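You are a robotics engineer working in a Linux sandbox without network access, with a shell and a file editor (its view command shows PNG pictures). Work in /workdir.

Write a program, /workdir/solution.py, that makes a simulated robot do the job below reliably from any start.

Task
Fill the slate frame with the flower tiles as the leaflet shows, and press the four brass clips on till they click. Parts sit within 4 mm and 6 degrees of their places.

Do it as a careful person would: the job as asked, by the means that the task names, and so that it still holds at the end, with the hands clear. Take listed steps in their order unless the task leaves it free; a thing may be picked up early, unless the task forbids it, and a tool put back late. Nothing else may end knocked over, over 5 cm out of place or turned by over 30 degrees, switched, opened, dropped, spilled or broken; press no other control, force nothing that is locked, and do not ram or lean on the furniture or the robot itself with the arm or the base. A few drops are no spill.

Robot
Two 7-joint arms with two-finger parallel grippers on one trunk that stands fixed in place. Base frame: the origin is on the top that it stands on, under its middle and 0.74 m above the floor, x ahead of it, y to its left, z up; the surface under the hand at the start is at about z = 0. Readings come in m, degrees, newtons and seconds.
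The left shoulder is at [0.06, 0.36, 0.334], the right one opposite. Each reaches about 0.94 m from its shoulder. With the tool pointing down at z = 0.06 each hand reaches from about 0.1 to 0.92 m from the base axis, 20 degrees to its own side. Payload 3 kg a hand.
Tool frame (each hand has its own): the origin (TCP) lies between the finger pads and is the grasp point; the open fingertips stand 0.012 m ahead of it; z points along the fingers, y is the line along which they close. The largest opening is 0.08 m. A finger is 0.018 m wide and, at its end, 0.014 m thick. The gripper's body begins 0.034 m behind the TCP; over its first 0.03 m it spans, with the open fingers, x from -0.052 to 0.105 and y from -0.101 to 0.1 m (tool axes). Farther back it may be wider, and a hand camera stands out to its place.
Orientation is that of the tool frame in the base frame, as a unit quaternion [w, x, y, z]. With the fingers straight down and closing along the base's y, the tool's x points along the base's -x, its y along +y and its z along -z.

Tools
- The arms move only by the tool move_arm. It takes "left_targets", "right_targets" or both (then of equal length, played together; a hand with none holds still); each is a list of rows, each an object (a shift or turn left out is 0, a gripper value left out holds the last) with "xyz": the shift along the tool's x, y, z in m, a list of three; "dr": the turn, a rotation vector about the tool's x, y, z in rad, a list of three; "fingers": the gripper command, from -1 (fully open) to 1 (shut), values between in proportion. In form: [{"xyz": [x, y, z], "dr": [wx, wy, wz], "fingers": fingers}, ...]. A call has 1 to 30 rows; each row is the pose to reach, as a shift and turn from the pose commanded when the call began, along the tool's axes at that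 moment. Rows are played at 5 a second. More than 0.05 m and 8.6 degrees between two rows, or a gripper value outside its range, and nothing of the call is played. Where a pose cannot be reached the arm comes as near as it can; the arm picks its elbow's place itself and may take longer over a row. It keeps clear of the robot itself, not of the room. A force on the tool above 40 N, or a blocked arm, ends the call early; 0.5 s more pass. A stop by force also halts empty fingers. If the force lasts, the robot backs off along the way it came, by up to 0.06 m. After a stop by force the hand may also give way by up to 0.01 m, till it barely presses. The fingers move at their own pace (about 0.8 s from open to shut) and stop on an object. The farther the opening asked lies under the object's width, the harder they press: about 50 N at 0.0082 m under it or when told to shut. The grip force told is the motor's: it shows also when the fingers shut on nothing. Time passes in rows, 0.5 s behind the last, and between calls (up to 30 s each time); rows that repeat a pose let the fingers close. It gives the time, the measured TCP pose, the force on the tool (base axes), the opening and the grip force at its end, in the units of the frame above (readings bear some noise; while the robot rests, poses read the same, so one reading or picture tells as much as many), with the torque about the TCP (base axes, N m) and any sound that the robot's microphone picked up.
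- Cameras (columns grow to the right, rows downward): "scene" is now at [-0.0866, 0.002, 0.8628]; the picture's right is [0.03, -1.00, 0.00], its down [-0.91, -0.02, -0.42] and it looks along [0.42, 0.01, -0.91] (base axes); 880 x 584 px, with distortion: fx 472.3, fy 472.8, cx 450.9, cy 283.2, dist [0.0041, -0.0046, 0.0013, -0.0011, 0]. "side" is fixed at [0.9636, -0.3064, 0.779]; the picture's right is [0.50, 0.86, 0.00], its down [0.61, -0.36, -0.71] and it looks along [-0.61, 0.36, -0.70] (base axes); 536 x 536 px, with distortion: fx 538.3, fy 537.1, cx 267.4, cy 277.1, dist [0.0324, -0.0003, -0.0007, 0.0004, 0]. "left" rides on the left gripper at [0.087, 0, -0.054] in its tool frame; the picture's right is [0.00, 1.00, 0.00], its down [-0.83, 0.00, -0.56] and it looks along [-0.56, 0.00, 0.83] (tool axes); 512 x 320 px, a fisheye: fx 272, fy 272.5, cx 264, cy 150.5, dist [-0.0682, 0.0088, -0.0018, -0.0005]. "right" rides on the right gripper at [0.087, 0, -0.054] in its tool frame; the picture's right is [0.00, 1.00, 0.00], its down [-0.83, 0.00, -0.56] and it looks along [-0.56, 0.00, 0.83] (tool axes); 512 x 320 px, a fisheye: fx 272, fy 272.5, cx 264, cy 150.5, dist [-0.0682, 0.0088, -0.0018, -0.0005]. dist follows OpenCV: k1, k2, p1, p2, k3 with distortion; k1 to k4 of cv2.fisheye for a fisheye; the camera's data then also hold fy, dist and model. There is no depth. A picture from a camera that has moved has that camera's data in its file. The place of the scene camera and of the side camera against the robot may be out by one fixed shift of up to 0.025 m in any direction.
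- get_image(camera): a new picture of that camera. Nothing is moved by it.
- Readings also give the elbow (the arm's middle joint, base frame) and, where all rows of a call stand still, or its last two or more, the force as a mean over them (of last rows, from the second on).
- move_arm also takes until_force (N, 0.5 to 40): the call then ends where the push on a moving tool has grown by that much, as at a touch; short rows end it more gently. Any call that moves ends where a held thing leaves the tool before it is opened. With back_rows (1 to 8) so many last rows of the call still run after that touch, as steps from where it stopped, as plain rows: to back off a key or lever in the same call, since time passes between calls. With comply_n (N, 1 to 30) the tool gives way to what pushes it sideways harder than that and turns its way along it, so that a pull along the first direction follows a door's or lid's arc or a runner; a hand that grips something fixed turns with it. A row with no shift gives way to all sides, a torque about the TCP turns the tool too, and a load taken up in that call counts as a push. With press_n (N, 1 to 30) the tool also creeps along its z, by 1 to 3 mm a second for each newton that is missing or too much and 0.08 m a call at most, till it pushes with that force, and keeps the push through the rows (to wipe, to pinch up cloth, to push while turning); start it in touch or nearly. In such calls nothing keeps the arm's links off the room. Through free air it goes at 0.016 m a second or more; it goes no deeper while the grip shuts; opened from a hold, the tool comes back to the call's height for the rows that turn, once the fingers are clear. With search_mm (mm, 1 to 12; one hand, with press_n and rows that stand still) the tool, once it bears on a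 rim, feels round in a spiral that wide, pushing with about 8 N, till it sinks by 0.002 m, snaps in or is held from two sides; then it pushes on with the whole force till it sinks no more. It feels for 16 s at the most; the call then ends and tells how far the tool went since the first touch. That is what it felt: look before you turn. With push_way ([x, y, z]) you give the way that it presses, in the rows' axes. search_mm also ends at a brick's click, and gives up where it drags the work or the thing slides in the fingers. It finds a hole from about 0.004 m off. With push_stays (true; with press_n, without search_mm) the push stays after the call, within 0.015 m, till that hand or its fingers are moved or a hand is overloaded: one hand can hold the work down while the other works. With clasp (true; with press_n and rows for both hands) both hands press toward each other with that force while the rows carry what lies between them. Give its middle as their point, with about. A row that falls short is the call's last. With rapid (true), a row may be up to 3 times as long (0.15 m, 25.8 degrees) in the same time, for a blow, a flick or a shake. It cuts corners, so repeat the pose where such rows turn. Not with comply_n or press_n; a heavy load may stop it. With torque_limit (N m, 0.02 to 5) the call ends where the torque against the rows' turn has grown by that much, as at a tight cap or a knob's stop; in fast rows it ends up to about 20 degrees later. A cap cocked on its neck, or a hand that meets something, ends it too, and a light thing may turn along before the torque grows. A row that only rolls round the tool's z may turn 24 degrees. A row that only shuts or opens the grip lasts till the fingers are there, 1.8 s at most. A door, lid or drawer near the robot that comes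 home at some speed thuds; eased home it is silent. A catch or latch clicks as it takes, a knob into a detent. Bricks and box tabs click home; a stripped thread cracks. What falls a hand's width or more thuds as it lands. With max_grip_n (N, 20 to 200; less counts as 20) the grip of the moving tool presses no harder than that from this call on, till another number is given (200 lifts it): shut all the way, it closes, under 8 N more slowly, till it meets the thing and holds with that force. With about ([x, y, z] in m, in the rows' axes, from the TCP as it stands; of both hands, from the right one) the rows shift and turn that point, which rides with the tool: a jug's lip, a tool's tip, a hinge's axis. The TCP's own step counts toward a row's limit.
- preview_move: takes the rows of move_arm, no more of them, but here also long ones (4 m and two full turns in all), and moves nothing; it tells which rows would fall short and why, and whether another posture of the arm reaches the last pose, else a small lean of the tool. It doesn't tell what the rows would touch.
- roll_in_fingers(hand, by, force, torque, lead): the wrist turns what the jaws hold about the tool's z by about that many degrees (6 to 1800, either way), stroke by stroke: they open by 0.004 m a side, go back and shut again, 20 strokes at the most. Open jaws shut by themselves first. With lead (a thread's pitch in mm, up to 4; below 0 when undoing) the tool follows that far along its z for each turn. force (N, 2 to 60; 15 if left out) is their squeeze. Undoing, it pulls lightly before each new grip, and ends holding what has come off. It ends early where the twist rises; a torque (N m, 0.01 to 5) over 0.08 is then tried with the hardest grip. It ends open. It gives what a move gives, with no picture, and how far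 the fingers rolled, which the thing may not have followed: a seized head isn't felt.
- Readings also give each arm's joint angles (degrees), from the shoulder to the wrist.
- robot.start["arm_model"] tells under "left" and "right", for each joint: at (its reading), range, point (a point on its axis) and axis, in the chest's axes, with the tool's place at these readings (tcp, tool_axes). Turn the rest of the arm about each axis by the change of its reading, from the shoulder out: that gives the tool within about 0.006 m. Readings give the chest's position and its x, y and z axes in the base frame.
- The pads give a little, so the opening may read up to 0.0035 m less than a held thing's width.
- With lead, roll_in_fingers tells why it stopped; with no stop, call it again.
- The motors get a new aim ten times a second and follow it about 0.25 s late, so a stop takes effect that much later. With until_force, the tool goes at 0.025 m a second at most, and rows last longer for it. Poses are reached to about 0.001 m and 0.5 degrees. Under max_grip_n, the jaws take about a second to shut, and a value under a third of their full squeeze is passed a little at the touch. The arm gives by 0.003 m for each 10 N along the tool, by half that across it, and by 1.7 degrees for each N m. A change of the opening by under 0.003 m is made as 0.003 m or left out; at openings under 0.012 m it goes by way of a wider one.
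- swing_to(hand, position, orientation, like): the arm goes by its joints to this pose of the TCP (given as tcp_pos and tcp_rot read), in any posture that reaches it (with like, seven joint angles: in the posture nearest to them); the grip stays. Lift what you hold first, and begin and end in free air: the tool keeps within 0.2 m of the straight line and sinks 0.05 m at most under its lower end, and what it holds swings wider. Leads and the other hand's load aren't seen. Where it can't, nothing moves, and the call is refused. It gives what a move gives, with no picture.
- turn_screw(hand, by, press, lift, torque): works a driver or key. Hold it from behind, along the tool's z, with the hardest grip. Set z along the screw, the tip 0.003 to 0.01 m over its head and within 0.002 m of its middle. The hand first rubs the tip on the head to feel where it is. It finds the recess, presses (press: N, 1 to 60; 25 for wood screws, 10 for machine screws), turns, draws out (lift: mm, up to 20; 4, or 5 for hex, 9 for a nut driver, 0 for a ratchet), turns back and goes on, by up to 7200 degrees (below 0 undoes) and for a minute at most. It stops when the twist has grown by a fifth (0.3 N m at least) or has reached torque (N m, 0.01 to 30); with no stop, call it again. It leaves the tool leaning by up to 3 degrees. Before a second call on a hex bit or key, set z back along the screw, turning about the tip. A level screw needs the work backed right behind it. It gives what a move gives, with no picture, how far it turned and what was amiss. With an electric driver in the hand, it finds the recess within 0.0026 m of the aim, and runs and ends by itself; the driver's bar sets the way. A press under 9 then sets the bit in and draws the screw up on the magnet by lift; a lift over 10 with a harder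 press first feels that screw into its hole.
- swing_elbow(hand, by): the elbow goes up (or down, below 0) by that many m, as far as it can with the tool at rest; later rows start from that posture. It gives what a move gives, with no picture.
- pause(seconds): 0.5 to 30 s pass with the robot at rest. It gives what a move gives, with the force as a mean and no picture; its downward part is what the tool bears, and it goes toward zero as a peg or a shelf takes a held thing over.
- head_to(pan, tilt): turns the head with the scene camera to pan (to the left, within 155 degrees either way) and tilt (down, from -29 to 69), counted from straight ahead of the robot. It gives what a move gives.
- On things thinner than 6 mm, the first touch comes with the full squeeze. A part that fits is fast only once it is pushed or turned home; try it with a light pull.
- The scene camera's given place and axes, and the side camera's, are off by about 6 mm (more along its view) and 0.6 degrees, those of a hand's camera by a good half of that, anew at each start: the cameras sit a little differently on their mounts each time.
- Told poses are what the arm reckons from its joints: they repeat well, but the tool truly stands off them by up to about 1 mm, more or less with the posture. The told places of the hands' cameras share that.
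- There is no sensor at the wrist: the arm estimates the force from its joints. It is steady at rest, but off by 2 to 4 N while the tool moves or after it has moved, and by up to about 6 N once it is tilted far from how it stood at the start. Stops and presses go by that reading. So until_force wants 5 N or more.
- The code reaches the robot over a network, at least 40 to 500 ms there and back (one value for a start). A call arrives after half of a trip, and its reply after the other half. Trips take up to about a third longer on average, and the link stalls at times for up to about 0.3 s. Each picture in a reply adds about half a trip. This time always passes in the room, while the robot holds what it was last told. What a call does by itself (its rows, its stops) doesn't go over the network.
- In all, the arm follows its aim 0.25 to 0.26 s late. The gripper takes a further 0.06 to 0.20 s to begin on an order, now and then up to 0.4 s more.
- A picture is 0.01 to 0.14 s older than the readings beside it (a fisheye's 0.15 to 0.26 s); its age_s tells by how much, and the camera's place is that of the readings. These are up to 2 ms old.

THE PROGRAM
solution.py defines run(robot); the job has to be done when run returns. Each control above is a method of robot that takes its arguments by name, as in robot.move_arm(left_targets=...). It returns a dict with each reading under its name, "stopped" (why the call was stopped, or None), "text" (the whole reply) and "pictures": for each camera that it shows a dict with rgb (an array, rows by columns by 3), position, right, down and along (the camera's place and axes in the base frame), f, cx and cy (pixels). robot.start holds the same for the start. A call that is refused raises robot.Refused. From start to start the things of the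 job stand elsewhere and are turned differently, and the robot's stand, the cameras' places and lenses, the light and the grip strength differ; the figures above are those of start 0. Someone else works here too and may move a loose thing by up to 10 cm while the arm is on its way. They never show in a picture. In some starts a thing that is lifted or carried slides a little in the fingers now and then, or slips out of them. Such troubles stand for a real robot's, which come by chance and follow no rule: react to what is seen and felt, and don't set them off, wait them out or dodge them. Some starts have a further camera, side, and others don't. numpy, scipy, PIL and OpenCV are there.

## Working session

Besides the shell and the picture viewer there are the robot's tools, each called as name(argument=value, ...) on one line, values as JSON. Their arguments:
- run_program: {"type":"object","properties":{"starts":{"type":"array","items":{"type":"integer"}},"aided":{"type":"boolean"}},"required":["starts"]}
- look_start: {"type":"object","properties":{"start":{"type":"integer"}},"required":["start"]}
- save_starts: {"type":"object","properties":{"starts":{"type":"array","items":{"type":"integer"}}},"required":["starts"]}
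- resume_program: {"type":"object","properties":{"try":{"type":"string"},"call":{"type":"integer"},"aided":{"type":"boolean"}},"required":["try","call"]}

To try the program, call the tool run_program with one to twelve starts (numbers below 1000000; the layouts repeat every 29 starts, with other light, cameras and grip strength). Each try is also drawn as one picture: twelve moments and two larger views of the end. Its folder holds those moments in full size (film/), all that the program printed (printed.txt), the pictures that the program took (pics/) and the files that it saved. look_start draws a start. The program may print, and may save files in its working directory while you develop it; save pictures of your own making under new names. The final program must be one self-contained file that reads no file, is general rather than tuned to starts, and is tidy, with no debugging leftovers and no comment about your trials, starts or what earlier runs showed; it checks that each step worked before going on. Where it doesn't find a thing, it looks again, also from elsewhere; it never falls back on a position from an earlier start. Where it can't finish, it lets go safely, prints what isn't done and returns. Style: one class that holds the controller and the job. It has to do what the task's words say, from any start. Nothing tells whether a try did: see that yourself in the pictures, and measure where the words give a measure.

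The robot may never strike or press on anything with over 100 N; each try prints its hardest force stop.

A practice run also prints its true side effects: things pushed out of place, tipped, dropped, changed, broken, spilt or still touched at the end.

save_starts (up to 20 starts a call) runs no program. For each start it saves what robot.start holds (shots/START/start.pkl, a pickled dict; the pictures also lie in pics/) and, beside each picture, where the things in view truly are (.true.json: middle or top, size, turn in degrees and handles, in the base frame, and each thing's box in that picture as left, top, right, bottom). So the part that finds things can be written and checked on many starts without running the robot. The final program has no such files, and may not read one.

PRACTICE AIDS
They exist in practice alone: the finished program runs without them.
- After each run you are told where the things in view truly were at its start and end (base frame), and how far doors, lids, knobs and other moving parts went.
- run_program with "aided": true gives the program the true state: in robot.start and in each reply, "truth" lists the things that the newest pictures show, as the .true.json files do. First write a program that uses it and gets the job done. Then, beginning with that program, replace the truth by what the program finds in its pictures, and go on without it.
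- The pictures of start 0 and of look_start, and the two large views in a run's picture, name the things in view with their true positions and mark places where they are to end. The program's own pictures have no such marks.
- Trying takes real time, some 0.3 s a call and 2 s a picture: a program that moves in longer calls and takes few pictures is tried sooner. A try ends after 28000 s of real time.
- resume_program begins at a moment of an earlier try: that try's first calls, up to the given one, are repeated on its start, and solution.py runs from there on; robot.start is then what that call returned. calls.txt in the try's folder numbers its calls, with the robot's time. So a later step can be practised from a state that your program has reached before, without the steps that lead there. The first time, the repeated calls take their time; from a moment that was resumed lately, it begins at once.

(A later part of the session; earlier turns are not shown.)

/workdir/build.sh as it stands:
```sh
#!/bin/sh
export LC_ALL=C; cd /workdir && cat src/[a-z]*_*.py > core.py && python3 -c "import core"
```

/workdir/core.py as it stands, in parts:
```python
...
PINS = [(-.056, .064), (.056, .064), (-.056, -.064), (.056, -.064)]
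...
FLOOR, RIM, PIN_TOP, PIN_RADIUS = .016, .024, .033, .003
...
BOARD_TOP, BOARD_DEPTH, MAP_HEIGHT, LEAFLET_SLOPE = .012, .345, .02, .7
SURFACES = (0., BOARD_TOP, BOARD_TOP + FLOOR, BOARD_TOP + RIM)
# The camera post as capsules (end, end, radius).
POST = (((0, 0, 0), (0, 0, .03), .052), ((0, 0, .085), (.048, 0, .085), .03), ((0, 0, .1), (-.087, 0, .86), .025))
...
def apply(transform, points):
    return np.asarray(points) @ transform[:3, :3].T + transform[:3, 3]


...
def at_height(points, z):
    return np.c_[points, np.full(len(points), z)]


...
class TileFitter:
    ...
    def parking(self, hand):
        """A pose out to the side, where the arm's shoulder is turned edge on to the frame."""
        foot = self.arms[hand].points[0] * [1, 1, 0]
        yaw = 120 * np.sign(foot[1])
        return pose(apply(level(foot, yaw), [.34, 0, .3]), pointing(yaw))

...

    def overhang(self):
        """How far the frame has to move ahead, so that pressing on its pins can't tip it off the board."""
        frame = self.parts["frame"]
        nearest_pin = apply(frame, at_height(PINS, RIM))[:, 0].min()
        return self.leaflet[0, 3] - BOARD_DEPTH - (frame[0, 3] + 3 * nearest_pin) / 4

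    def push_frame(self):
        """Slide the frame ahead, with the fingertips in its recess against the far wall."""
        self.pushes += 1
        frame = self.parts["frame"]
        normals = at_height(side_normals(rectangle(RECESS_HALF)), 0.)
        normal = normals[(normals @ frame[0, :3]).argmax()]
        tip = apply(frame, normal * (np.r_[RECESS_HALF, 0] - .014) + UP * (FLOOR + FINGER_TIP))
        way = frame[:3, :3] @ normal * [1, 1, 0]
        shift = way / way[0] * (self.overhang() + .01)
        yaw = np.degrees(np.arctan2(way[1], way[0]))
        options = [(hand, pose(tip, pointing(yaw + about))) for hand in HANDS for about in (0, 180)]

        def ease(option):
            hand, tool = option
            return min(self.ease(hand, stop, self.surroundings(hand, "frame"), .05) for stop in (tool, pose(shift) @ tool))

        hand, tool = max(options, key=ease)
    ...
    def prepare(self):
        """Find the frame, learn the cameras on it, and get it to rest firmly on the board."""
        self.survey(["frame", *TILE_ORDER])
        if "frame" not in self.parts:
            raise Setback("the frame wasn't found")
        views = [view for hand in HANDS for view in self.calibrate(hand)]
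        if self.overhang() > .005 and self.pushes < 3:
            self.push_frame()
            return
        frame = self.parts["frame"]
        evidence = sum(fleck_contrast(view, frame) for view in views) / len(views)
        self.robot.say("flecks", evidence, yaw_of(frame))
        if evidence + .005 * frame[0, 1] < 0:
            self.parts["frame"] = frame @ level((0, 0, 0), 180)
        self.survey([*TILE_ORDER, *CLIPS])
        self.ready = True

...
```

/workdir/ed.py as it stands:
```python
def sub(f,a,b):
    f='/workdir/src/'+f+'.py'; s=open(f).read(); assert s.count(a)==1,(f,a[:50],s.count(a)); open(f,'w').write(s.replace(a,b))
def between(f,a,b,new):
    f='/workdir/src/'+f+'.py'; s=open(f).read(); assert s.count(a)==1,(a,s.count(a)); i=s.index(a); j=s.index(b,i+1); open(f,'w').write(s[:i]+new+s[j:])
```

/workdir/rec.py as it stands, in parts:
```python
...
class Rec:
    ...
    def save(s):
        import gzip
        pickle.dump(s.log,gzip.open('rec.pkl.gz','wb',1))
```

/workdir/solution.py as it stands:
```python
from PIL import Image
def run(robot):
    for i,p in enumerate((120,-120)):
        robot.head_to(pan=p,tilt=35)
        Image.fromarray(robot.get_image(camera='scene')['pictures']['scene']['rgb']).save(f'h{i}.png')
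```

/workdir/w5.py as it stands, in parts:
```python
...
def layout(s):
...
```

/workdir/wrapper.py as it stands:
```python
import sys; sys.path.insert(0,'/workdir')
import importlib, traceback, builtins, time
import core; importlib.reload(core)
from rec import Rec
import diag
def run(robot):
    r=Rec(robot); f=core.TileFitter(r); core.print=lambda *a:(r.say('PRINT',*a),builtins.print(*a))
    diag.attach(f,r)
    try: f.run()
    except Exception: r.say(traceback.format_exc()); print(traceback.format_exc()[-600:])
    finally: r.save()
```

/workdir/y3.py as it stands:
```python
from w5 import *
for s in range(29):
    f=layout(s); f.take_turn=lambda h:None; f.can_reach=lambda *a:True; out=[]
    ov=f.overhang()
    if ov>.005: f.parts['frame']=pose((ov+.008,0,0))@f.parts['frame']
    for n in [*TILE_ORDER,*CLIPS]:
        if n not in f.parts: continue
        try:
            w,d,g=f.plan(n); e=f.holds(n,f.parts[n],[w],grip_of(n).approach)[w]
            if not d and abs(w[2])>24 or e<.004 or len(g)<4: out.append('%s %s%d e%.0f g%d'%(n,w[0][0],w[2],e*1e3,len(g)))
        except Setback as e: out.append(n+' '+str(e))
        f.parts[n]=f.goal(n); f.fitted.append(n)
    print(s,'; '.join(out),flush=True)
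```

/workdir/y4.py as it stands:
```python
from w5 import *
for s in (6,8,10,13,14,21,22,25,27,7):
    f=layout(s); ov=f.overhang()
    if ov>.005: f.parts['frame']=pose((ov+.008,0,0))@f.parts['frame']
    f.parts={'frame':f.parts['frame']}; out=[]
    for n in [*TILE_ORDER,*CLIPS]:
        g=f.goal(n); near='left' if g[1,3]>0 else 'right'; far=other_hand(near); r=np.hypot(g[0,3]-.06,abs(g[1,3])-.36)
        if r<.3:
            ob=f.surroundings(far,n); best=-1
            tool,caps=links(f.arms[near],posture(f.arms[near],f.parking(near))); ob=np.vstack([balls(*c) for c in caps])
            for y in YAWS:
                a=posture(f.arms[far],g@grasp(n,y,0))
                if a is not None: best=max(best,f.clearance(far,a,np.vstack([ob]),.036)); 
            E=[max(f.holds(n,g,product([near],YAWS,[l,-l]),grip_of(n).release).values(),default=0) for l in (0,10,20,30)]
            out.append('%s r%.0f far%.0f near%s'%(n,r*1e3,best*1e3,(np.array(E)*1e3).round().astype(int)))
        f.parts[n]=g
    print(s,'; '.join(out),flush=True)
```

run_program(starts=[8,21,10], aided=true)

```text
start 8: the program ran to its end; ended at 8 s after 4 calls; force stops 0; side effects: none; picture: runs/024_start8/film.png
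truly, at the start (base frame, m): slate frame middle [0.263, -0.201, 0.027], turned 167.0 degrees; green flower tile middle [0.256, -0.528, 0.028], turned 141.0 degrees; yellow flower tile middle [0.369, 0.025, 0.026], turned -125.0 degrees; blue flower tile middle [0.363, -0.374, 0.028], turned 0.0 degrees; pink flower tile middle [0.219, 0.22, 0.026], turned 43.0 degrees; red flower tile middle [0.195, -0.364, 0.023], turned 62.0 degrees; teal flower tile middle [0.416, 0.186, 0.028], turned -157.0 degrees; orange flower tile middle [0.202, 0.073, 0.025], turned -72.0 degrees; purple flower tile middle [0.4, -0.551, 0.028], turned 150.0 degrees; brass clip middle [0.521, -0.302, 0.02], turned -166.0 degrees; brass clip middle [0.489, -0.071, 0.02], turned 132.0 degrees; brass clip middle [0.464, -0.374, 0.02], turned -175.0 degrees; brass clip middle [0.472, -0.194, 0.02], turned -30.0 degrees; tile panel leaflet middle [0.658, -0.117, 0.133], turned -91.0 degrees; panel ware board middle [0.375, -0.17, 0.006], turned -90.0 degrees; ink pad middle [0.888, -0.27, 0.147], turned 0.0 degrees
truly, at the end (base frame, m): slate frame middle [0.263, -0.201, 0.027], turned 167.0 degrees; green flower tile middle [0.256, -0.528, 0.028], turned 141.0 degrees; yellow flower tile middle [0.369, 0.025, 0.026], turned -125.0 degrees; blue flower tile middle [0.363, -0.374, 0.028], turned 0.0 degrees; pink flower tile middle [0.219, 0.22, 0.026], turned 43.0 degrees; red flower tile middle [0.195, -0.364, 0.023], turned 62.0 degrees; teal flower tile middle [0.416, 0.186, 0.028], turned -157.0 degrees; orange flower tile middle [0.202, 0.073, 0.025], turned -72.0 degrees; purple flower tile middle [0.4, -0.551, 0.028], turned 150.0 degrees; brass clip middle [0.521, -0.302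, 0.02], turned -166.0 degrees; brass clip middle [0.489, -0.071, 0.02], turned 132.0 degrees; brass clip middle [0.464, -0.374, 0.02], turned -175.0 degrees; brass clip middle [0.472, -0.194, 0.02], turned -30.0 degrees; tile panel leaflet middle [0.658, -0.117, 0.133], turned -91.0 degrees; panel ware board middle [0.375, -0.17, 0.006], turned -90.0 degrees; ink pad middle [0.888, -0.27, 0.147], turned 0.0 degrees

start 21: the program ran to its end; ended at 9 s after 4 calls; force stops 0; side effects: none; picture: runs/024_start21/film.png
truly, at the start (base frame, m): slate frame middle [0.21, -0.138, 0.027], turned 3.0 degrees; green flower tile middle [0.262, -0.483, 0.028], turned 39.0 degrees; yellow flower tile middle [0.355, 0.04, 0.026], turned -126.0 degrees; blue flower tile middle [0.457, -0.167, 0.028], turned -133.0 degrees; pink flower tile middle [0.244, 0.208, 0.026], turned -170.0 degrees; red flower tile middle [0.225, -0.367, 0.026], turned 102.0 degrees; teal flower tile middle [0.376, 0.247, 0.028], turned 75.0 degrees; orange flower tile middle [0.162, 0.017, 0.019], turned -1.0 degrees; purple flower tile middle [0.457, -0.4, 0.028], turned -18.0 degrees; brass clip middle [0.493, -0.056, 0.02], turned -125.0 degrees; brass clip middle [0.476, 0.027, 0.02], turned -113.0 degrees; brass clip middle [0.494, -0.249, 0.02], turned 60.0 degrees; brass clip middle [0.438, -0.277, 0.02], turned -91.0 degrees; tile panel leaflet middle [0.652, -0.138, 0.133], turned -90.0 degrees; panel ware board middle [0.356, -0.155, 0.006], turned -91.0 degrees; rubber stamp middle [0.848, -0.36, 0.179], turned -90.0 degrees
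truly, at the end (base frame, m): slate frame middle [0.21, -0.138, 0.027], turned 3.0 degrees; green flower tile middle [0.262, -0.483, 0.028], turned 39.0 degrees; yellow flower tile middle [0.355, 0.04, 0.026], turned -126.0 degrees; blue flower tile middle [0.457, -0.167, 0.028], turned -133.0 degrees; pink flower tile middle [0.244, 0.208, 0.026], turned -170.0 degrees; red flower tile middle [0.225, -0.367, 0.026], turned 102.0 degrees; teal flower tile middle [0.376, 0.247, 0.028], turned 75.0 degrees; orange flower tile middle [0.162, 0.017, 0.019], turned -1.0 degrees; purple flower tile middle [0.457, -0.4, 0.028], turned -18.0 degrees; brass clip middle [0.493, -0.056, 0.02], turned -125.0 degrees; brass clip middle [0.476, 0.027, 0.02], turned -113.0 degrees; brass clip middle [0.494, -0.249, 0.02], turned 60.0 degrees; brass clip middle [0.438, -0.277, 0.02], turned -91.0 degrees; tile panel leaflet middle [0.652, -0.138, 0.133], turned -90.0 degrees; panel ware board middle [0.356, -0.155, 0.006], turned -91.0 degrees; rubber stamp middle [0.848, -0.36, 0.179], turned -90.0 degrees

start 10: the program ran to its end; ended at 7 s after 4 calls; force stops 0; side effects: none; picture: runs/024_start10/film.png
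truly, at the start (base frame, m): slate frame middle [0.229, -0.145, 0.027], turned 174.0 degrees; green flower tile middle [0.23, -0.445, 0.028], turned -47.0 degrees; yellow flower tile middle [0.478, 0.063, 0.026], turned -76.0 degrees; blue flower tile middle [0.363, -0.324, 0.028], turned 0.0 degrees; pink flower tile middle [0.222, 0.273, 0.026], turned 43.0 degrees; red flower tile middle [0.186, -0.306, 0.021], turned 141.0 degrees; teal flower tile middle [0.41, 0.221, 0.028], turned 101.0 degrees; orange flower tile middle [0.216, 0.055, 0.026], turned -86.0 degrees; purple flower tile middle [0.434, -0.477, 0.028], turned 11.0 degrees; brass clip middle [0.526, -0.031, 0.02], turned 91.0 degrees; brass clip middle [0.515, -0.256, 0.02], turned -97.0 degrees; brass clip middle [0.437, -0.072, 0.02], turned -44.0 degrees; brass clip middle [0.522, -0.162, 0.02], turned -155.0 degrees; tile panel leaflet middle [0.652, -0.12, 0.133], turned -90.0 degrees; rubber stamp middle [0.848, -0.31, 0.179], turned -90.0 degrees; delivery note middle [0.883, -0.53, 0.14], its own corners [[0.809, -0.635, 0.14], [0.957, -0.635, 0.14], [0.957, -0.425, 0.14], [0.809, -0.425, 0.14]], 100% lying open
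truly, at the end (base frame, m): slate frame middle [0.229, -0.145, 0.027], turned 174.0 degrees; green flower tile middle [0.23, -0.445, 0.028], turned -47.0 degrees; yellow flower tile middle [0.478, 0.063, 0.026], turned -76.0 degrees; blue flower tile middle [0.363, -0.324, 0.028], turned 0.0 degrees; pink flower tile middle [0.222, 0.273, 0.026], turned 43.0 degrees; red flower tile middle [0.186, -0.306, 0.021], turned 141.0 degrees; teal flower tile middle [0.41, 0.221, 0.028], turned 101.0 degrees; orange flower tile middle [0.216, 0.055, 0.026], turned -86.0 degrees; purple flower tile middle [0.434, -0.477, 0.028], turned 11.0 degrees; brass clip middle [0.526, -0.031, 0.02], turned 91.0 degrees; brass clip middle [0.515, -0.256, 0.02], turned -97.0 degrees; brass clip middle [0.437, -0.072, 0.02], turned -44.0 degrees; brass clip middle [0.522, -0.162, 0.02], turned -155.0 degrees; tile panel leaflet middle [0.652, -0.12, 0.133], turned -90.0 degrees; rubber stamp middle [0.848, -0.31, 0.179], turned -90.0 degrees; delivery note middle [0.883, -0.53, 0.14], its own corners [[0.809, -0.635, 0.14], [0.957, -0.635, 0.14], [0.957, -0.425, 0.14], [0.809, -0.425, 0.14]], 100% lying open
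```

```bash
cd /workdir && cp wrapper.py solution.py && python3 - <<'E'
from PIL import Image
W=Image.new('RGB',(1200,1200))
for j,s in enumerate((8,21,10)):
    for i in range(2):
        im=Image.open(f'runs/024_start{s}/h{i}.png'); im.thumbnail((600,400)); W.paste(im,(i*600,j*400))
W.save('v/a.png')
E
```

```text
(no output)
```

View /workdir/v/a.png

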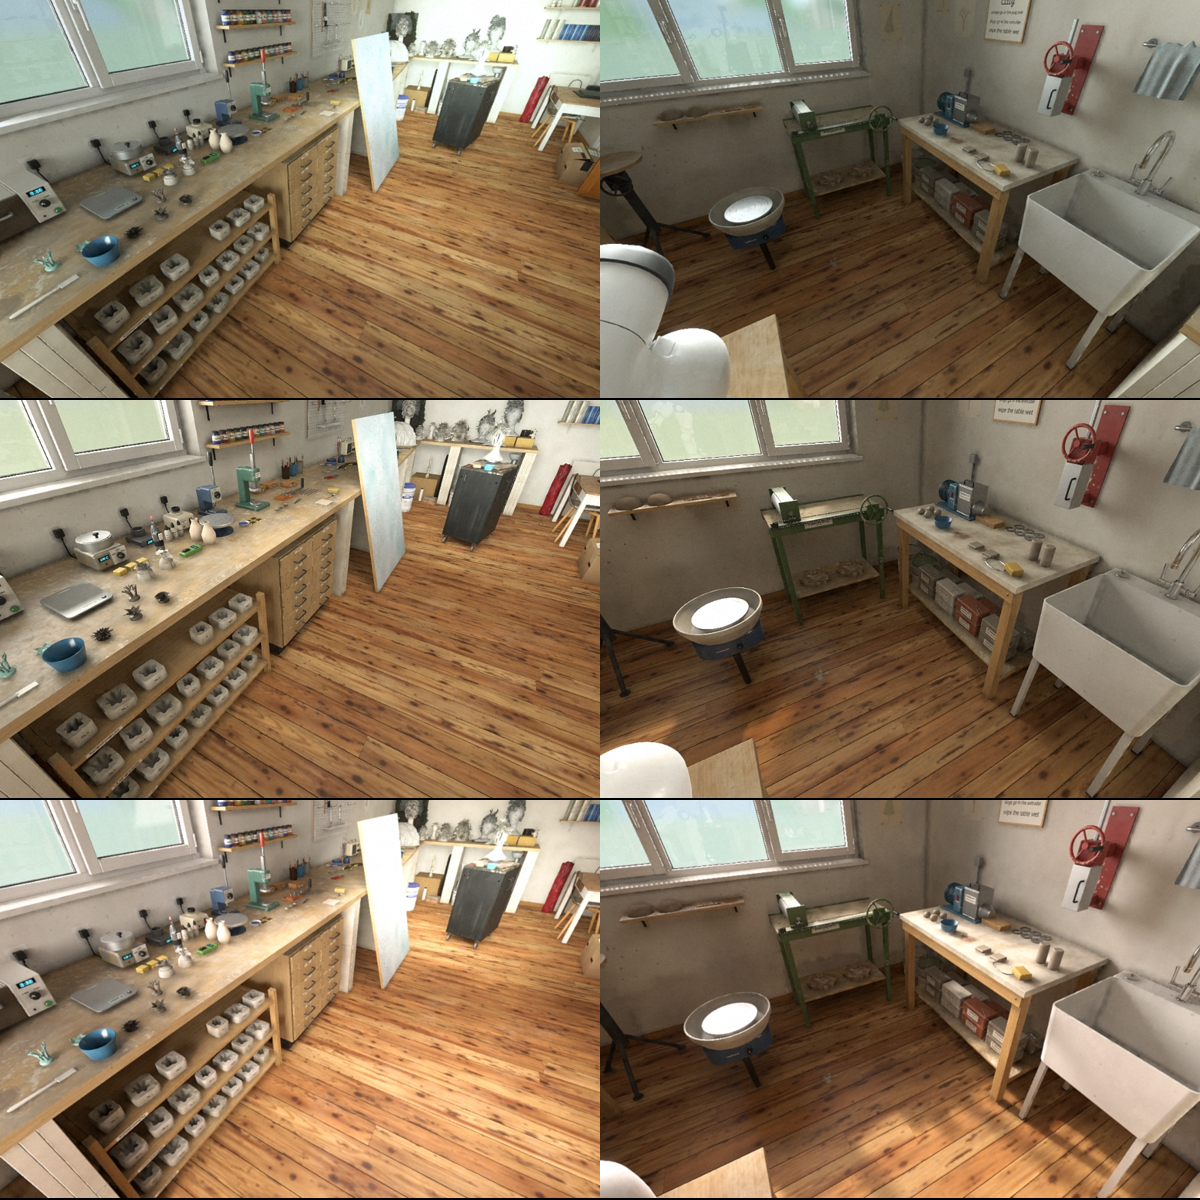

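```bash
cd /workdir && python3 - <<'E'
from ed import *
sub('d_control','yaw = 120 * np.sign(foot[1])','yaw = 130 * np.sign(foot[1])')
sub('d_control','[.34, 0, .3]','[.41, 0, .26]')
between('f_job','    def overhang(self):','    def push_frame','''    def shortfall(self):
        """How far the frame has to move ahead, so that its pins can be reached and pressed without tipping it."""
        frame = self.parts["frame"]
        pins = apply(frame, at_height(PINS, RIM))
        needs = [self.leaflet[0, 3] - BOARD_DEPTH - (frame[0, 3] + 3 * pins[:, 0].min()) / 4]
        for arm in self.arms.values():
            ways = (pins - arm.points[0])[:, :2]
            needs += [np.sqrt(ELBOW_ROOM ** 2 - y ** 2) - x for x, y in ways if abs(y) < ELBOW_ROOM]
        return max(needs)

''')
sub('f_job','(self.overhang() + .01)','(self.shortfall() + .01)')
sub('f_job','if self.overhang() > .005','if self.shortfall() > .005')
sub('a_head','''# The camera post''','''# Nearer than this to an arm's foot, neither hand can work upright.
ELBOW_ROOM = .195
# The camera post''')
E
sed -i 's/overhang()/shortfall()/' y3.py y4.py && ./build.sh && python3 - <<'E'
from w5 import *
print([(s,round(layout(s).shortfall()*1e3)) for s in range(29) if layout(s).shortfall()>-.01])
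E
timeout 500 python3 y3.py | tr '\n' '|'
```

```text
[(1, -10), (8, 27), (10, 28), (13, 25), (14, 25), (21, 45), (22, 39), (24, 55), (25, -6)]
0 |1 red r64 e10 g43|2 red l0 e4 g44; green r61 e9 g37|3 |4 green l44 e17 g36|5 green l44 e20 g37|6 green r44 e13 g36|7 |8 red r61 e8 g44|9 green r61 e11 g36|10 red r61 e7 g44; green r44 e18 g35|11 |12 green r44 e22 g37|13 |14 green r44 e22 g34|15 |16 pink r-36 e15 g44|17 red l-36 e10 g44|18 red r61 e10 g44; green r44 e20 g37|19 green r55 e15 g37|20 orange r0 e4 g42; green r67 e11 g37|21 |22 red r64 e12 g22; green r44 e18 g34|23 |24 green r61 e7 g37|25 |26 |27 red r64 e9 g43; green r44 e8 g37|28 red l-36 e12 g44; green r44 e20 g37; pink r-36 e11 g44|
```

```bash
cd /workdir && cat > final.sh <<'E'
#!/bin/sh
cd /workdir && ./build.sh && grep -v 'self.robot.say' core.py > solution.py && python3 -c "import solution" && wc -l solution.py
E
chmod +x final.sh && cp wrapper.py solution.py
```

```text
(no output)
```

run_program(starts=[24,8,21], aided=true)

```text
start 24: the program ran to its end; ended at 1319 s after 712 calls; force stops 0; side effects: none; picture: runs/025_start24/film.png
truly, at the start (base frame, m): slate frame middle [0.206, -0.07, 0.026], turned -87.0 degrees; green flower tile middle [0.182, -0.394, 0.022], turned -80.0 degrees; yellow flower tile middle [0.427, 0.126, 0.026], turned 94.0 degrees; blue flower tile middle [0.363, -0.274, 0.028], turned 0.0 degrees; pink flower tile middle [0.263, 0.306, 0.026], turned -145.0 degrees; red flower tile middle [0.261, -0.278, 0.026], turned -110.0 degrees; teal flower tile middle [0.424, 0.308, 0.028], turned 145.0 degrees; orange flower tile middle [0.165, 0.145, 0.014], turned -66.0 degrees; purple flower tile middle [0.423, -0.403, 0.028],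 turned 85.0 degrees; brass clip middle [0.509, 0.041, 0.02], turned 59.0 degrees; brass clip middle [0.418, -0.031, 0.02], turned 15.0 degrees; brass clip middle [0.505, -0.213, 0.02], turned -47.0 degrees; brass clip middle [0.459, -0.266, 0.02], turned 18.0 degrees; tile panel leaflet middle [0.652, -0.07, 0.133], turned -90.0 degrees; panel ware board middle [0.375, -0.07, 0.006], turned -90.0 degrees; rubber stamp middle [0.848, -0.26, 0.179], turned -90.0 degrees
truly, at the end (base frame, m): slate frame middle [0.26, -0.069, 0.027], turned -88.0 degrees; green flower tile middle [0.233, 0.011, 0.042], turned -89.0 degrees; yellow flower tile middle [0.235, -0.043, 0.041], turned -88.0 degrees; blue flower tile middle [0.236, -0.097, 0.042], turned -88.0 degrees; pink flower tile middle [0.238, -0.15, 0.041], turned -88.0 degrees; red flower tile middle [0.281, 0.012, 0.042], turned -89.0 degrees; teal flower tile middle [0.283, -0.041, 0.043], turned -88.0 degrees; orange flower tile middle [0.285, -0.097, 0.042], turned -88.0 degrees; purple flower tile middle [0.289, -0.15, 0.043], turned -88.0 degrees; brass clip middle [0.197, -0.127, 0.042], turned -104.0 degrees; brass clip middle [0.322, -0.011, 0.045], turned -179.0 degrees; brass clip middle [0.194, -0.015, 0.042], turned 149.0 degrees; brass clip middle [0.325, -0.123, 0.045], turned 168.0 degrees
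orange: the arm was stopped on its way
orange: it slipped out of the fingers
green: it didn't go in
blue: the fingers didn't get to it
blue: the fingers didn't get to it
blue: it isn't where it was
blue: it lies otherwise than was thought
blue: it isn't where it was
blue: it isn't where it was
blue: it lies otherwise than was thought
blue: it isn't where it was
pink: it isn't in its place
blue: it lies otherwise than was thought
All tiles and clips are fitted.

start 8: the program ran to its end; ended at 1424 s after 791 calls; force stops 0; side effects: none; picture: runs/025_start8/film.png
truly, at the start (base frame, m): slate frame middle [0.263, -0.201, 0.027], turned 167.0 degrees; green flower tile middle [0.256, -0.528, 0.028], turned 141.0 degrees; yellow flower tile middle [0.369, 0.025, 0.026], turned -125.0 degrees; blue flower tile middle [0.363, -0.374, 0.028], turned 0.0 degrees; pink flower tile middle [0.219, 0.22, 0.026], turned 43.0 degrees; red flower tile middle [0.195, -0.364, 0.023], turned 62.0 degrees; teal flower tile middle [0.416, 0.186, 0.028], turned -157.0 degrees; orange flower tile middle [0.202, 0.073, 0.025], turned -72.0 degrees; purple flower tile middle [0.4, -0.551, 0.028], turned 150.0 degrees; brass clip middle [0.521, -0.302, 0.02], turned -166.0 degrees; brass clip middle [0.489, -0.071, 0.02], turned 132.0 degrees; brass clip middle [0.464, -0.374, 0.02], turned -175.0 degrees; brass clip middle [0.472, -0.194, 0.02], turned -30.0 degrees; tile panel leaflet middle [0.658, -0.117, 0.133], turned -91.0 degrees; panel ware board middle [0.375, -0.17, 0.006], turned -90.0 degrees; ink pad middle [0.888, -0.27, 0.147], turned 0.0 degrees
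truly, at the end (base frame, m): slate frame middle [0.291, -0.206, 0.027], turned 167.0 degrees; green flower tile middle [0.375, -0.2, 0.044], turned 167.0 degrees; yellow flower tile middle [0.321, -0.188, 0.042], turned 167.0 degrees; blue flower tile middle [0.267, -0.176, 0.043], turned 167.0 degrees; pink flower tile middle [0.217, -0.164, 0.04], turned 167.0 degrees; red flower tile middle [0.363, -0.247, 0.042], turned 167.0 degrees; teal flower tile middle [0.311, -0.235, 0.043], turned 167.0 degrees; orange flower tile middle [0.18, -0.012, 0.02], turned -88.0 degrees; purple flower tile middle [0.206, -0.215, 0.042], turned 167.0 degrees; brass clip middle [0.522, -0.302, 0.02], turned -166.0 degrees; brass clip middle [0.49, -0.071, 0.02], turned 132.0 degrees; brass clip middle [0.465, -0.374, 0.02], turned -175.0 degrees; brass clip middle [0.473, -0.194, 0.02], turned -30.0 degrees
red: it lies otherwise than was thought
red: it lies otherwise than was thought
blue: it isn't in its place
Not done: orange, blue, clip 1, clip 2, clip 3, clip 4

start 21: the program ran to its end; ended at 1315 s after 582 calls; force stops 0; side effects: none; picture: runs/025_start21/film.png
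truly, at the start (base frame, m): slate frame middle [0.21, -0.138, 0.027], turned 3.0 degrees; green flower tile middle [0.262, -0.483, 0.028], turned 39.0 degrees; yellow flower tile middle [0.355, 0.04, 0.026], turned -126.0 degrees; blue flower tile middle [0.457, -0.167, 0.028], turned -133.0 degrees; pink flower tile middle [0.244, 0.208, 0.026], turned -170.0 degrees; red flower tile middle [0.225, -0.367, 0.026], turned 102.0 degrees; teal flower tile middle [0.376, 0.247, 0.028], turned 75.0 degrees; orange flower tile middle [0.162, 0.017, 0.019], turned -1.0 degrees; purple flower tile middle [0.457, -0.4, 0.028], turned -18.0 degrees; brass clip middle [0.493, -0.056, 0.02], turned -125.0 degrees; brass clip middle [0.476, 0.027, 0.02], turned -113.0 degrees; brass clip middle [0.494, -0.249, 0.02], turned 60.0 degrees; brass clip middle [0.438, -0.277, 0.02], turned -91.0 degrees; tile panel leaflet middle [0.652, -0.138, 0.133], turned -90.0 degrees; panel ware board middle [0.356, -0.155, 0.006], turned -91.0 degrees; rubber stamp middle [0.848, -0.36, 0.179], turned -90.0 degrees
truly, at the end (base frame, m): slate frame middle [0.229, -0.234, 0.027], turned -35.0 degrees; green flower tile middle [0.308, -0.261, 0.044], turned 145.0 degrees; yellow flower tile middle [0.266, -0.23, 0.042], turned 145.0 degrees; blue flower tile middle [0.222, -0.199, 0.043], turned 145.0 degrees; pink flower tile middle [0.179, -0.17, 0.04], turned 145.0 degrees; red flower tile middle [0.282, -0.3, 0.042], turned 145.0 degrees; teal flower tile middle [0.238, -0.27, 0.043], turned 145.0 degrees; orange flower tile middle [0.193, -0.239, 0.04], turned 145.0 degrees; purple flower tile middle [0.146, -0.21, 0.041], turned 145.0 degrees; brass clip middle [0.311, -0.213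, 0.045], turned -11.0 degrees; brass clip middle [0.477, 0.027, 0.02], turned -113.0 degrees; brass clip middle [0.219, -0.149, 0.043], turned 11.0 degrees; brass clip middle [0.439, -0.277, 0.02], turned -91.0 degrees
green: it didn't go in
pink: the frame isn't where it was
blue: it isn't in its place
clip 1: no hand has room at the frame
clip 1: no hand has room at the frame
clip 1: no hand has room at the frame
clip 1: no hand has room at the frame
clip 1: no hand has room at the frame
clip 1: no hand has room at the frame
clip 1: no hand has room at the frame
clip 1: no hand has room at the frame
clip 2: no hand has room at the frame
clip 2: no hand has room at the frame
clip 2: no hand has room at the frame
clip 2: no hand has room at the frame
clip 2: no hand has room at the frame
clip 2: no hand has room at the frame
clip 2: no hand has room at the frame
clip 2: no hand has room at the frame
clip 4: the frame isn't where it was
clip 1: no hand has room at the frame
clip 1: no hand has room at the frame
clip 1: no hand has room at the frame
clip 1: no hand has room at the frame
clip 1: no hand has room at the frame
clip 1: no hand has room at the frame
clip 1: no hand has room at the frame
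clip 1: no hand has room at the frame
clip 2: no hand has room at the frame
clip 2: no hand has room at the frame
clip 2: no hand has room at the frame
clip 2: no hand has room at the frame
clip 2: no hand has room at the frame
clip 2: no hand has room at the frame
clip 2: no hand has room at the frame
clip 2: no hand has room at the frame
clip 1: no hand has room at the frame
clip 1: no hand has room at the frame
clip 1: no hand has room at the frame
clip 1: no hand has room at the frame
clip 1: no hand has room at the frame
clip 1: no hand has room at the frame
clip 1: no hand has room at the frame
clip 1: no hand has room at the frame
clip 2: no hand has room at the frame
clip 2: no hand has room at the frame
clip 2: no hand has room at the frame
clip 2: no hand has room at the frame
clip 2: no hand has room at the frame
clip 2: no hand has room at the frame
clip 2: no hand has room at the frame
clip 2: no hand has room at the frame
Not done: clip 1, clip 2
```

```bash
cd /workdir; python3 sm.py 025_start24 025_start8; ls -la runs/025*/ | head -40
```

```text
025_start24 flecks -0.058 
  teal R 285 0 gap -0.6 seat 1.0 [0.2 0.3 0. 0. 0. 0.4] 
  red L 0 0 gap -1.0 seat 0.99 [ 0.1 -0.1 -0. -0. 0. -0.1] 
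  purple R 270 12 stage 
  purple L 45 0 gap 0.2 seat 0.89 [ 0.6 -0.3 0. 0. -0. -0.4] 
  orange R 180 0 ! <orange: the arm was stopped on its way> <orange: it slipped out of the fingers> 
  orange L 285 0 stage 
  orange L 345 0 gap -0.5 seat 0.99 [-0.9 -0.4 0. -0. 0. 0.5] 
  yellow L 255 0 gap -0.4 seat 1.0 [-1.5 0.9 0. -0. -0. -0.2] 
  green R 75 64 stage 
  green R 135 0 gap 10.8 gap 10.4 gap 4.8 <green: it didn't go in> 
  green R 135 0 gap 4.3 gap -1.4 seat 0.82 [ 1.2 -0.4 0. 0. -0. -0. ] 
  pink R 345 -12 stage 
  pink L 285 0 gap 2.8 gap 1.6 seat 0.47 [ 0.3 0.8 -0. -0. -0. 0.2] 
  blue L 315 0 <blue: the fingers didn't get to it> 
  blue L 240 0 <blue: the fingers didn't get to it> 
  blue L 120 0 <blue: it isn't where it was> 
  blue R 15 12 stage <blue: it lies otherwise than was thought> 
  blue R 120 55 stage <blue: it isn't where it was> 
  blue L 0 -12 stage <blue: it isn't where it was> 
  blue R 150 55 stage <blue: it lies otherwise than was thought> 
  blue R 345 0 stage <blue: it isn't where it was> 
  check 1.0 [.1 .1 .1 -.4 .8 .9] 1.0 [.2 -.4 .1 .3 -.5 -.1] 0.97 [.3 -.5 . .4 .8 .3] 0.99 [. -.5 -. 1. .5 1.4] 0.89 [1.4 -.4 .2 -.9 -.3 -.1] 0.99 [.2 -.7 -. .2 .8 -.3] 0.47 [-2.3 .8 -2. 1.9 .3 -.6] <pink: it isn't in its place> 
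  pink L 75 0 stage 
  pink L 90 0 gap -0.9 seat 0.96 [ 0.2 -0.3 -0. 0. -0. 0. ] 
  blue R 30 0 stage <blue: it lies otherwise than was thought> 
  blue L 315 0 gap -0.9 seat 1.0 [-0.9 -0.3 0. 0. 0. 0.4] 
  check 1.0 [-. .2 -.1 -.1 .2 .3] 1.0 [.2 -.1 -.1 .3 -.4 -.1] 1.0 [.1 .2 .5 .2 -.9 .3] 1.0 [. . .2 .1 -.1 .5] 1.0 [-.5 -.2 .1 -1.5 .4 -.4] 0.99 [-.4 -.4 .3 -.8 -.3 -. ] 1.0 [-.4 .3 .6 -.2 -1.6 .2] 1.0 [-.9 -.2 .2 -.1 .5 .2] 
  clip 1 L 195 0 gap 0.7 [snap 22.1] 
  clip 2 L 210 0 gap 0.8 [snap 27.5] 
  clip 3 L 345 0 gap 0.7 [snap 18.7] 
  clip 4 L 345 0 gap 0.6 [snap 27.6] ! 
  check 0.95 [-.2 -.5 .4 -2.3 .9 -. ] 0.9 [-.4 -.3 .9 -1.5 . -. ] 0.76 [-.2 -.3 -.2 2.3 1. -. ] 0.92 [-.4 .2 .8 2.3 -1.2 -. ] <All tiles and clips are fitted.>
025_start8 flecks 0.120 
  teal L 150 0 gap -0.4 seat 0.96 [ 0.4 -0.4 0. 0. -0. 0.2] 
  red R 285 64 stage 
  red L 30 0 <red: it lies otherwise than was thought> 
  red R 345 12 stage <red: it lies otherwise than was thought> 
  red L 120 0 stage 
  red L 30 0 gap -0.7 seat 1.0 [ 0.5 -0.7 0. 0. 0. -0.2] 
  purple R 195 0 stage 
  purple L 195 0 gap -0.2 seat 0.99 [-0.5 0. 0. 0. 0. -0.3] 
  orange R 240 0 stage 
  orange L 0 0 
  orange L 0 0 
  orange L 0 0 
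  orange L 0 0 
  orange L 0 0 
  orange L 0 0 
  orange L 0 0 
  yellow L 90 0 gap -0.7 seat 0.97 [ 0.3 0.1 0. -0. 0. 0.4] 
  green R 180 24 stage 
  green R 135 0 gap -0.1 seat 1.0 [-0.4 -0.7 0. 0. 0. -0.2] 
  pink R 60 0 stage 
  pink L 90 0 gap -1.1 seat 0.99 [ 0.1 0.4 0. 0. -0. 0.3] 
  blue L 0 0 gap -4.3 seat 0.91 [ 1.1 0.7 -0. -0. 0. 0.3] 
  check 1.0 [1. .1 .6 .1 .2 -.1] 1.0 [.5 .2 . .3 1. -.2] 1.0 [-.7 .5 .6 .3 -1.1 .1] 1.0 [.5 .6 .4 3.1 1.3 -.4] 1.0 [-.7 -.1 -. .6 -. -.2] 1.0 [.6 .2 .2 -.3 -1.4 -.1] 0.99 [.7 .9 -.3 -3.9 -.5 -.1] 
  orange L 315 0 
  orange L 315 0 
  orange L 315 0 
  orange L 315 0 
  orange L 315 0 
  orange L 315 0 
  orange L 315 0 
  orange L 315 0 
  check 1.0 [.9 .2 .6 -.1 .1 -.1] 1.0 [.3 .4 .1 .1 1.2 -.1] 1.0 [-1. .6 .6 -.1 -1.1 -. ] 1.0 [.3 .8 .4 2.9 1.5 -.3] 1.0 [-.8 .1 .2 .4 .2 -.1] 1.0 [.2 .4 .5 -.3 -1.5 -.2] 0.99 [.5 1.2 -.1 -3.4 -.6 -.1] 
  orange L 315 0 
  orange L 315 0 
  orange L 315 0 
  orange L 315 0 
  orange L 315 0 
  orange L 315 0 
  orange L 315 0 
  orange L 315 0 
  check 1.0 [1. .1 .4 .2 -.1 -.1] 1.0 [.3 .2 -.2 .2 1. -.1] 1.0 [-.7 .4 .4 .1 -.2 .1] 1.0 [.4 .6 .1 3. 1.5 -.4] 1.0 [-.7 -.1 -.2 .4 .2 -.1] 1.0 [.6 .1 .1 . -1.6 -. ] 0.98 [.7 .9 -.4 -4.1 -.7 -.1] <blue: it isn't in its place> <Not done: orange, blue, clip 1, clip 2, clip 3, clip 4>
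runs/025_start21/:
total 53324
drwxr-xr-x  4 agent agent     4096 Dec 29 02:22 .
drwxr-xr-x 43 agent agent     4096 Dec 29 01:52 ..
-rw-r--r--  1 agent agent    12326 Jan  1  1970 calls.txt
drwxr-xr-x  2 agent agent     4096 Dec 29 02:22 film
-rw-r--r--  1 agent agent  1761562 Jan  1  1970 film.png
drwxr-xr-x  2 agent agent    12288 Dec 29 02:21 pics
-rw-r--r--  1 agent agent     1972 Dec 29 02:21 printed.txt
-rw-r--r--  1 agent agent 52718235 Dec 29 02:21 rec.pkl.gz
-rw-r--r--  1 agent agent      420 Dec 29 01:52 solution.py
-rw-r--r--  1 agent agent    61855 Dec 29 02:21 trace.txt

runs/025_start24/:
total 76032
drwxr-xr-x  4 agent agent     4096 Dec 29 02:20 .
drwxr-xr-x 43 agent agent     4096 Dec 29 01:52 ..
-rw-r--r--  1 agent agent    15326 Jan  1  1970 calls.txt
drwxr-xr-x  2 agent agent     4096 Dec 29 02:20 film
-rw-r--r--  1 agent agent  1765356 Jan  1  1970 film.png
drwxr-xr-x  2 agent agent    20480 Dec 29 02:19 pics
-rw-r--r--  1 agent agent      465 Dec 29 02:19 printed.txt
-rw-r--r--  1 agent agent 75955318 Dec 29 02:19 rec.pkl.gz
-rw-r--r--  1 agent agent      420 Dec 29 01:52 solution.py
-rw-r--r--  1 agent agent    68675 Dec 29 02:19 trace.txt

runs/025_start8/:
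total 66232
drwxr-xr-x  4 agent agent     4096 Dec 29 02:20 .
drwxr-xr-x 43 agent agent     4096 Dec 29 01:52 ..
-rw-r--r--  1 agent agent    17180 Jan  1  1970 calls.txt
drwxr-xr-x  2 agent agent     4096 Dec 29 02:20 film
-rw-r--r--  1 agent agent  1740288 Jan  1  1970 film.png
drwxr-xr-x  2 agent agent    16384 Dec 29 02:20 pics
-rw-r--r--  1 agent agent      163 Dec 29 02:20 printed.txt
-rw-r--r--  1 agent agent 65943352 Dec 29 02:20 rec.pkl.gz
-rw-r--r--  1 agent agent      420 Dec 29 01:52 solution.py
-rw-r--r--  1 agent agent    73582 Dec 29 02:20 trace.txt
```

View /workdir/runs/025_start24/film.png

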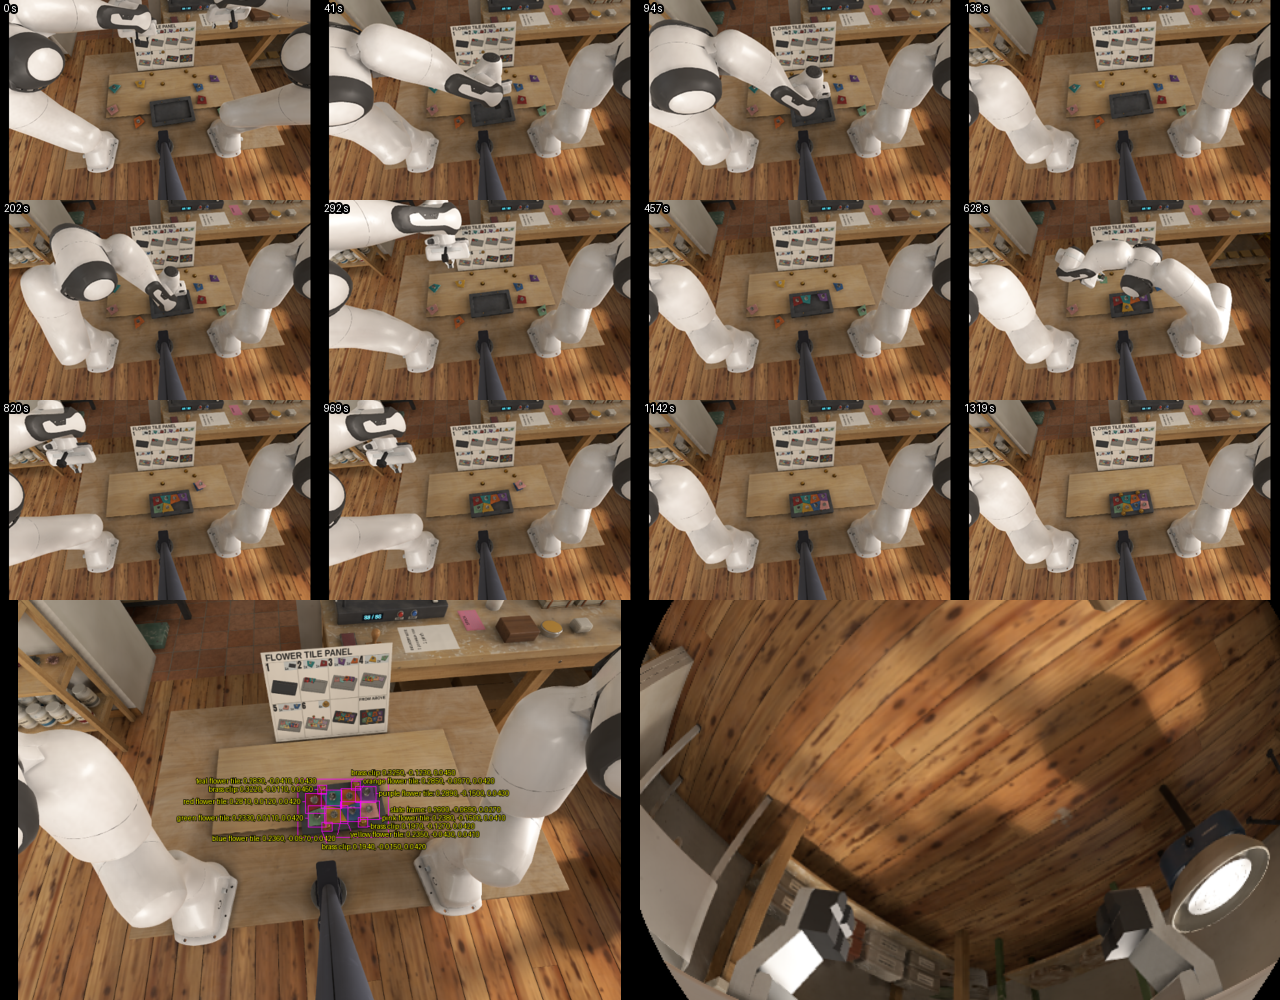

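```bash
cd /workdir && cat > tr.sh <<'E'
#!/bin/sh
# tr.sh RUN pattern before after [nth]
f=$(ls -d /workdir/runs/$1*|head -1)/trace.txt
n=$(grep -n -- "$2" $f | sed -n "${5:-1}p" | cut -d: -f1)
sed -n "$((n-$3)),$((n+$4))p" $f | sed -e "s/, /,/g; s/  */ /g; s/'until_force'/uf/; s/stopped: //" | cut -c1-${W:-230}
E
chmod +x tr.sh; ./tr.sh 025_start24 "plan orange" 1 42
```

```text
# plan 0.3s orange
plan orange ('right',180,0) True
215 458.2 move_ r [-0.204,-0.674,0.2597] F [-1.0,0.0,-0.1] w 0.0438 0.0 
216 swing_to REFUSED it found no way there; nothing moved
217 462.3 swing r [0.4861,-0.568,0.1875] F [-0.9,-2.2,-0.3] w 0.0438 0.1 
218 466.5 swing r [0.1653,0.1472,0.0889] F [-0.9,-0.4,-1.9] w 0.0438 0.1 
pic 219
# find_again 0.2s orange lastsup 0.94 ERR [ 0.3 -0.9 0.5] dyaw -0.1 tilt 0/0
220 469.0 move_ r [0.1662,0.1452,0.0559] F [-1.1,-1.7,-1.5] w 0.0438 0.0 {uf: 12} 
pic 221
# find_again 0.1s orange lastsup 0.84 ERR [-0.2 -0.4 0.5] dyaw 0.4 tilt 0/0
222 471.3 move_ r [0.1653,0.1459,0.024] F [-1.4,0.3,-0.3] w 0.0438 0.1 {uf: 12} 
223 473.0 move_ r [0.1654,0.1458,0.0241] F [-1.4,0.4,-0.4] w 0.0267 42.2 
pic 224
225 475.9 move_ r [0.1656,0.1457,0.0969] F [0.0,-1.9,-0.4] w 0.0267 41.5 
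# take 0.4s orange sup 0.79 held [-0.84 -0.17 24.1 ] head 180.0 tilt 0.3 ERR [-0.5 1.3 0.3] dyaw 0.3 tilt 0/0
226 477.6 swing r [0.2809,-0.0587,0.1225] F [-2.0,-1.2,0.1] w 0.0 21.6 stopped (right hand): the held thing left the tool; the commanded pose is now the measured one
PRINT orange: the arm was stopped on its way
227 478.5 move_ r [0.2811,-0.0576,0.1223] F [-2.1,-0.9,-0.6] w 0.0 22.1 
# free_spot 0.1s 
229 480.7 swing r [0.4973,-0.0882,0.097] F [-1.6,-1.1,-1.0] w 0.0 22.4 
PRINT orange: it slipped out of the fingers
230 486.0 swing r [-0.2041,-0.6744,0.2598] F [-0.4,-1.4,-0.3] w 0.0 22.0 
231 487.7 move_ l [-0.2036,0.674,0.2598] F [-1.6,0.2,0.7] w 0.0 30.1 
232 492.0 swing l [0.3702,0.3899,0.3] F [-1.9,-0.6,1.5] w 0.0 30.7 
pic 233
234 494.3 swing l [0.3701,0.1298,0.2995] F [-1.0,0.7,2.3] w 0.0 30.0 
pic 235
236 499.8 swing l [-0.2038,0.6734,0.2597] F [-0.5,-0.1,1.3] w 0.0 30.7 
237 501.1 move_ r [-0.2037,-0.6745,0.2597] F [-1.1,-1.4,-0.4] w 0.0 22.4 
238 505.4 swing r [0.3702,-0.3897,0.2999] F [-1.2,-0.9,-0.6] w 0.0 21.9 
pic 239
240 507.5 swing r [0.3696,-0.1293,0.2995] F [-1.6,0.0,-0.5] w 0.0 21.6 
pic 241
# survey 3.2s foot 0.558
# orange [240. -77. 29.] ERR [ 0.6 2.3 -1.3] dyaw 0.3 tilt 15/13
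# yellow [435. 124. 12.] ERR [-0.2 0. 0.5] dyaw -1.0 tilt 0/0
# green [ 181. -392. 3.] ERR [ 2.1 -1.1 -2.5] dyaw -0.5 tilt 13/11
# pink [261. 308. 12.] ERR [-0.7 0.6 0.5] dyaw 0.5 tilt 0/0
# blue [ 368. -275. 12.] ERR [0. 0.2 0. ] dyaw -0.1 tilt 0/0
# clip 1 [421. -30. 12.] ERR [-0.4 0.9 0. ] dyaw 0.0 tilt 0/0
# clip 2 [ 462. -266. 12.] ERR [0.3 0.3 0. ] dyaw 0.0 tilt 0/0
# clip 3 [ 508. -212. 12.] ERR [0. 0.7 0. ] dyaw 0.0 tilt 0/0
# clip 4 [512. 42. 12.] ERR [0.1 1.2 0. ] dyaw 0.0 tilt 0/0
```

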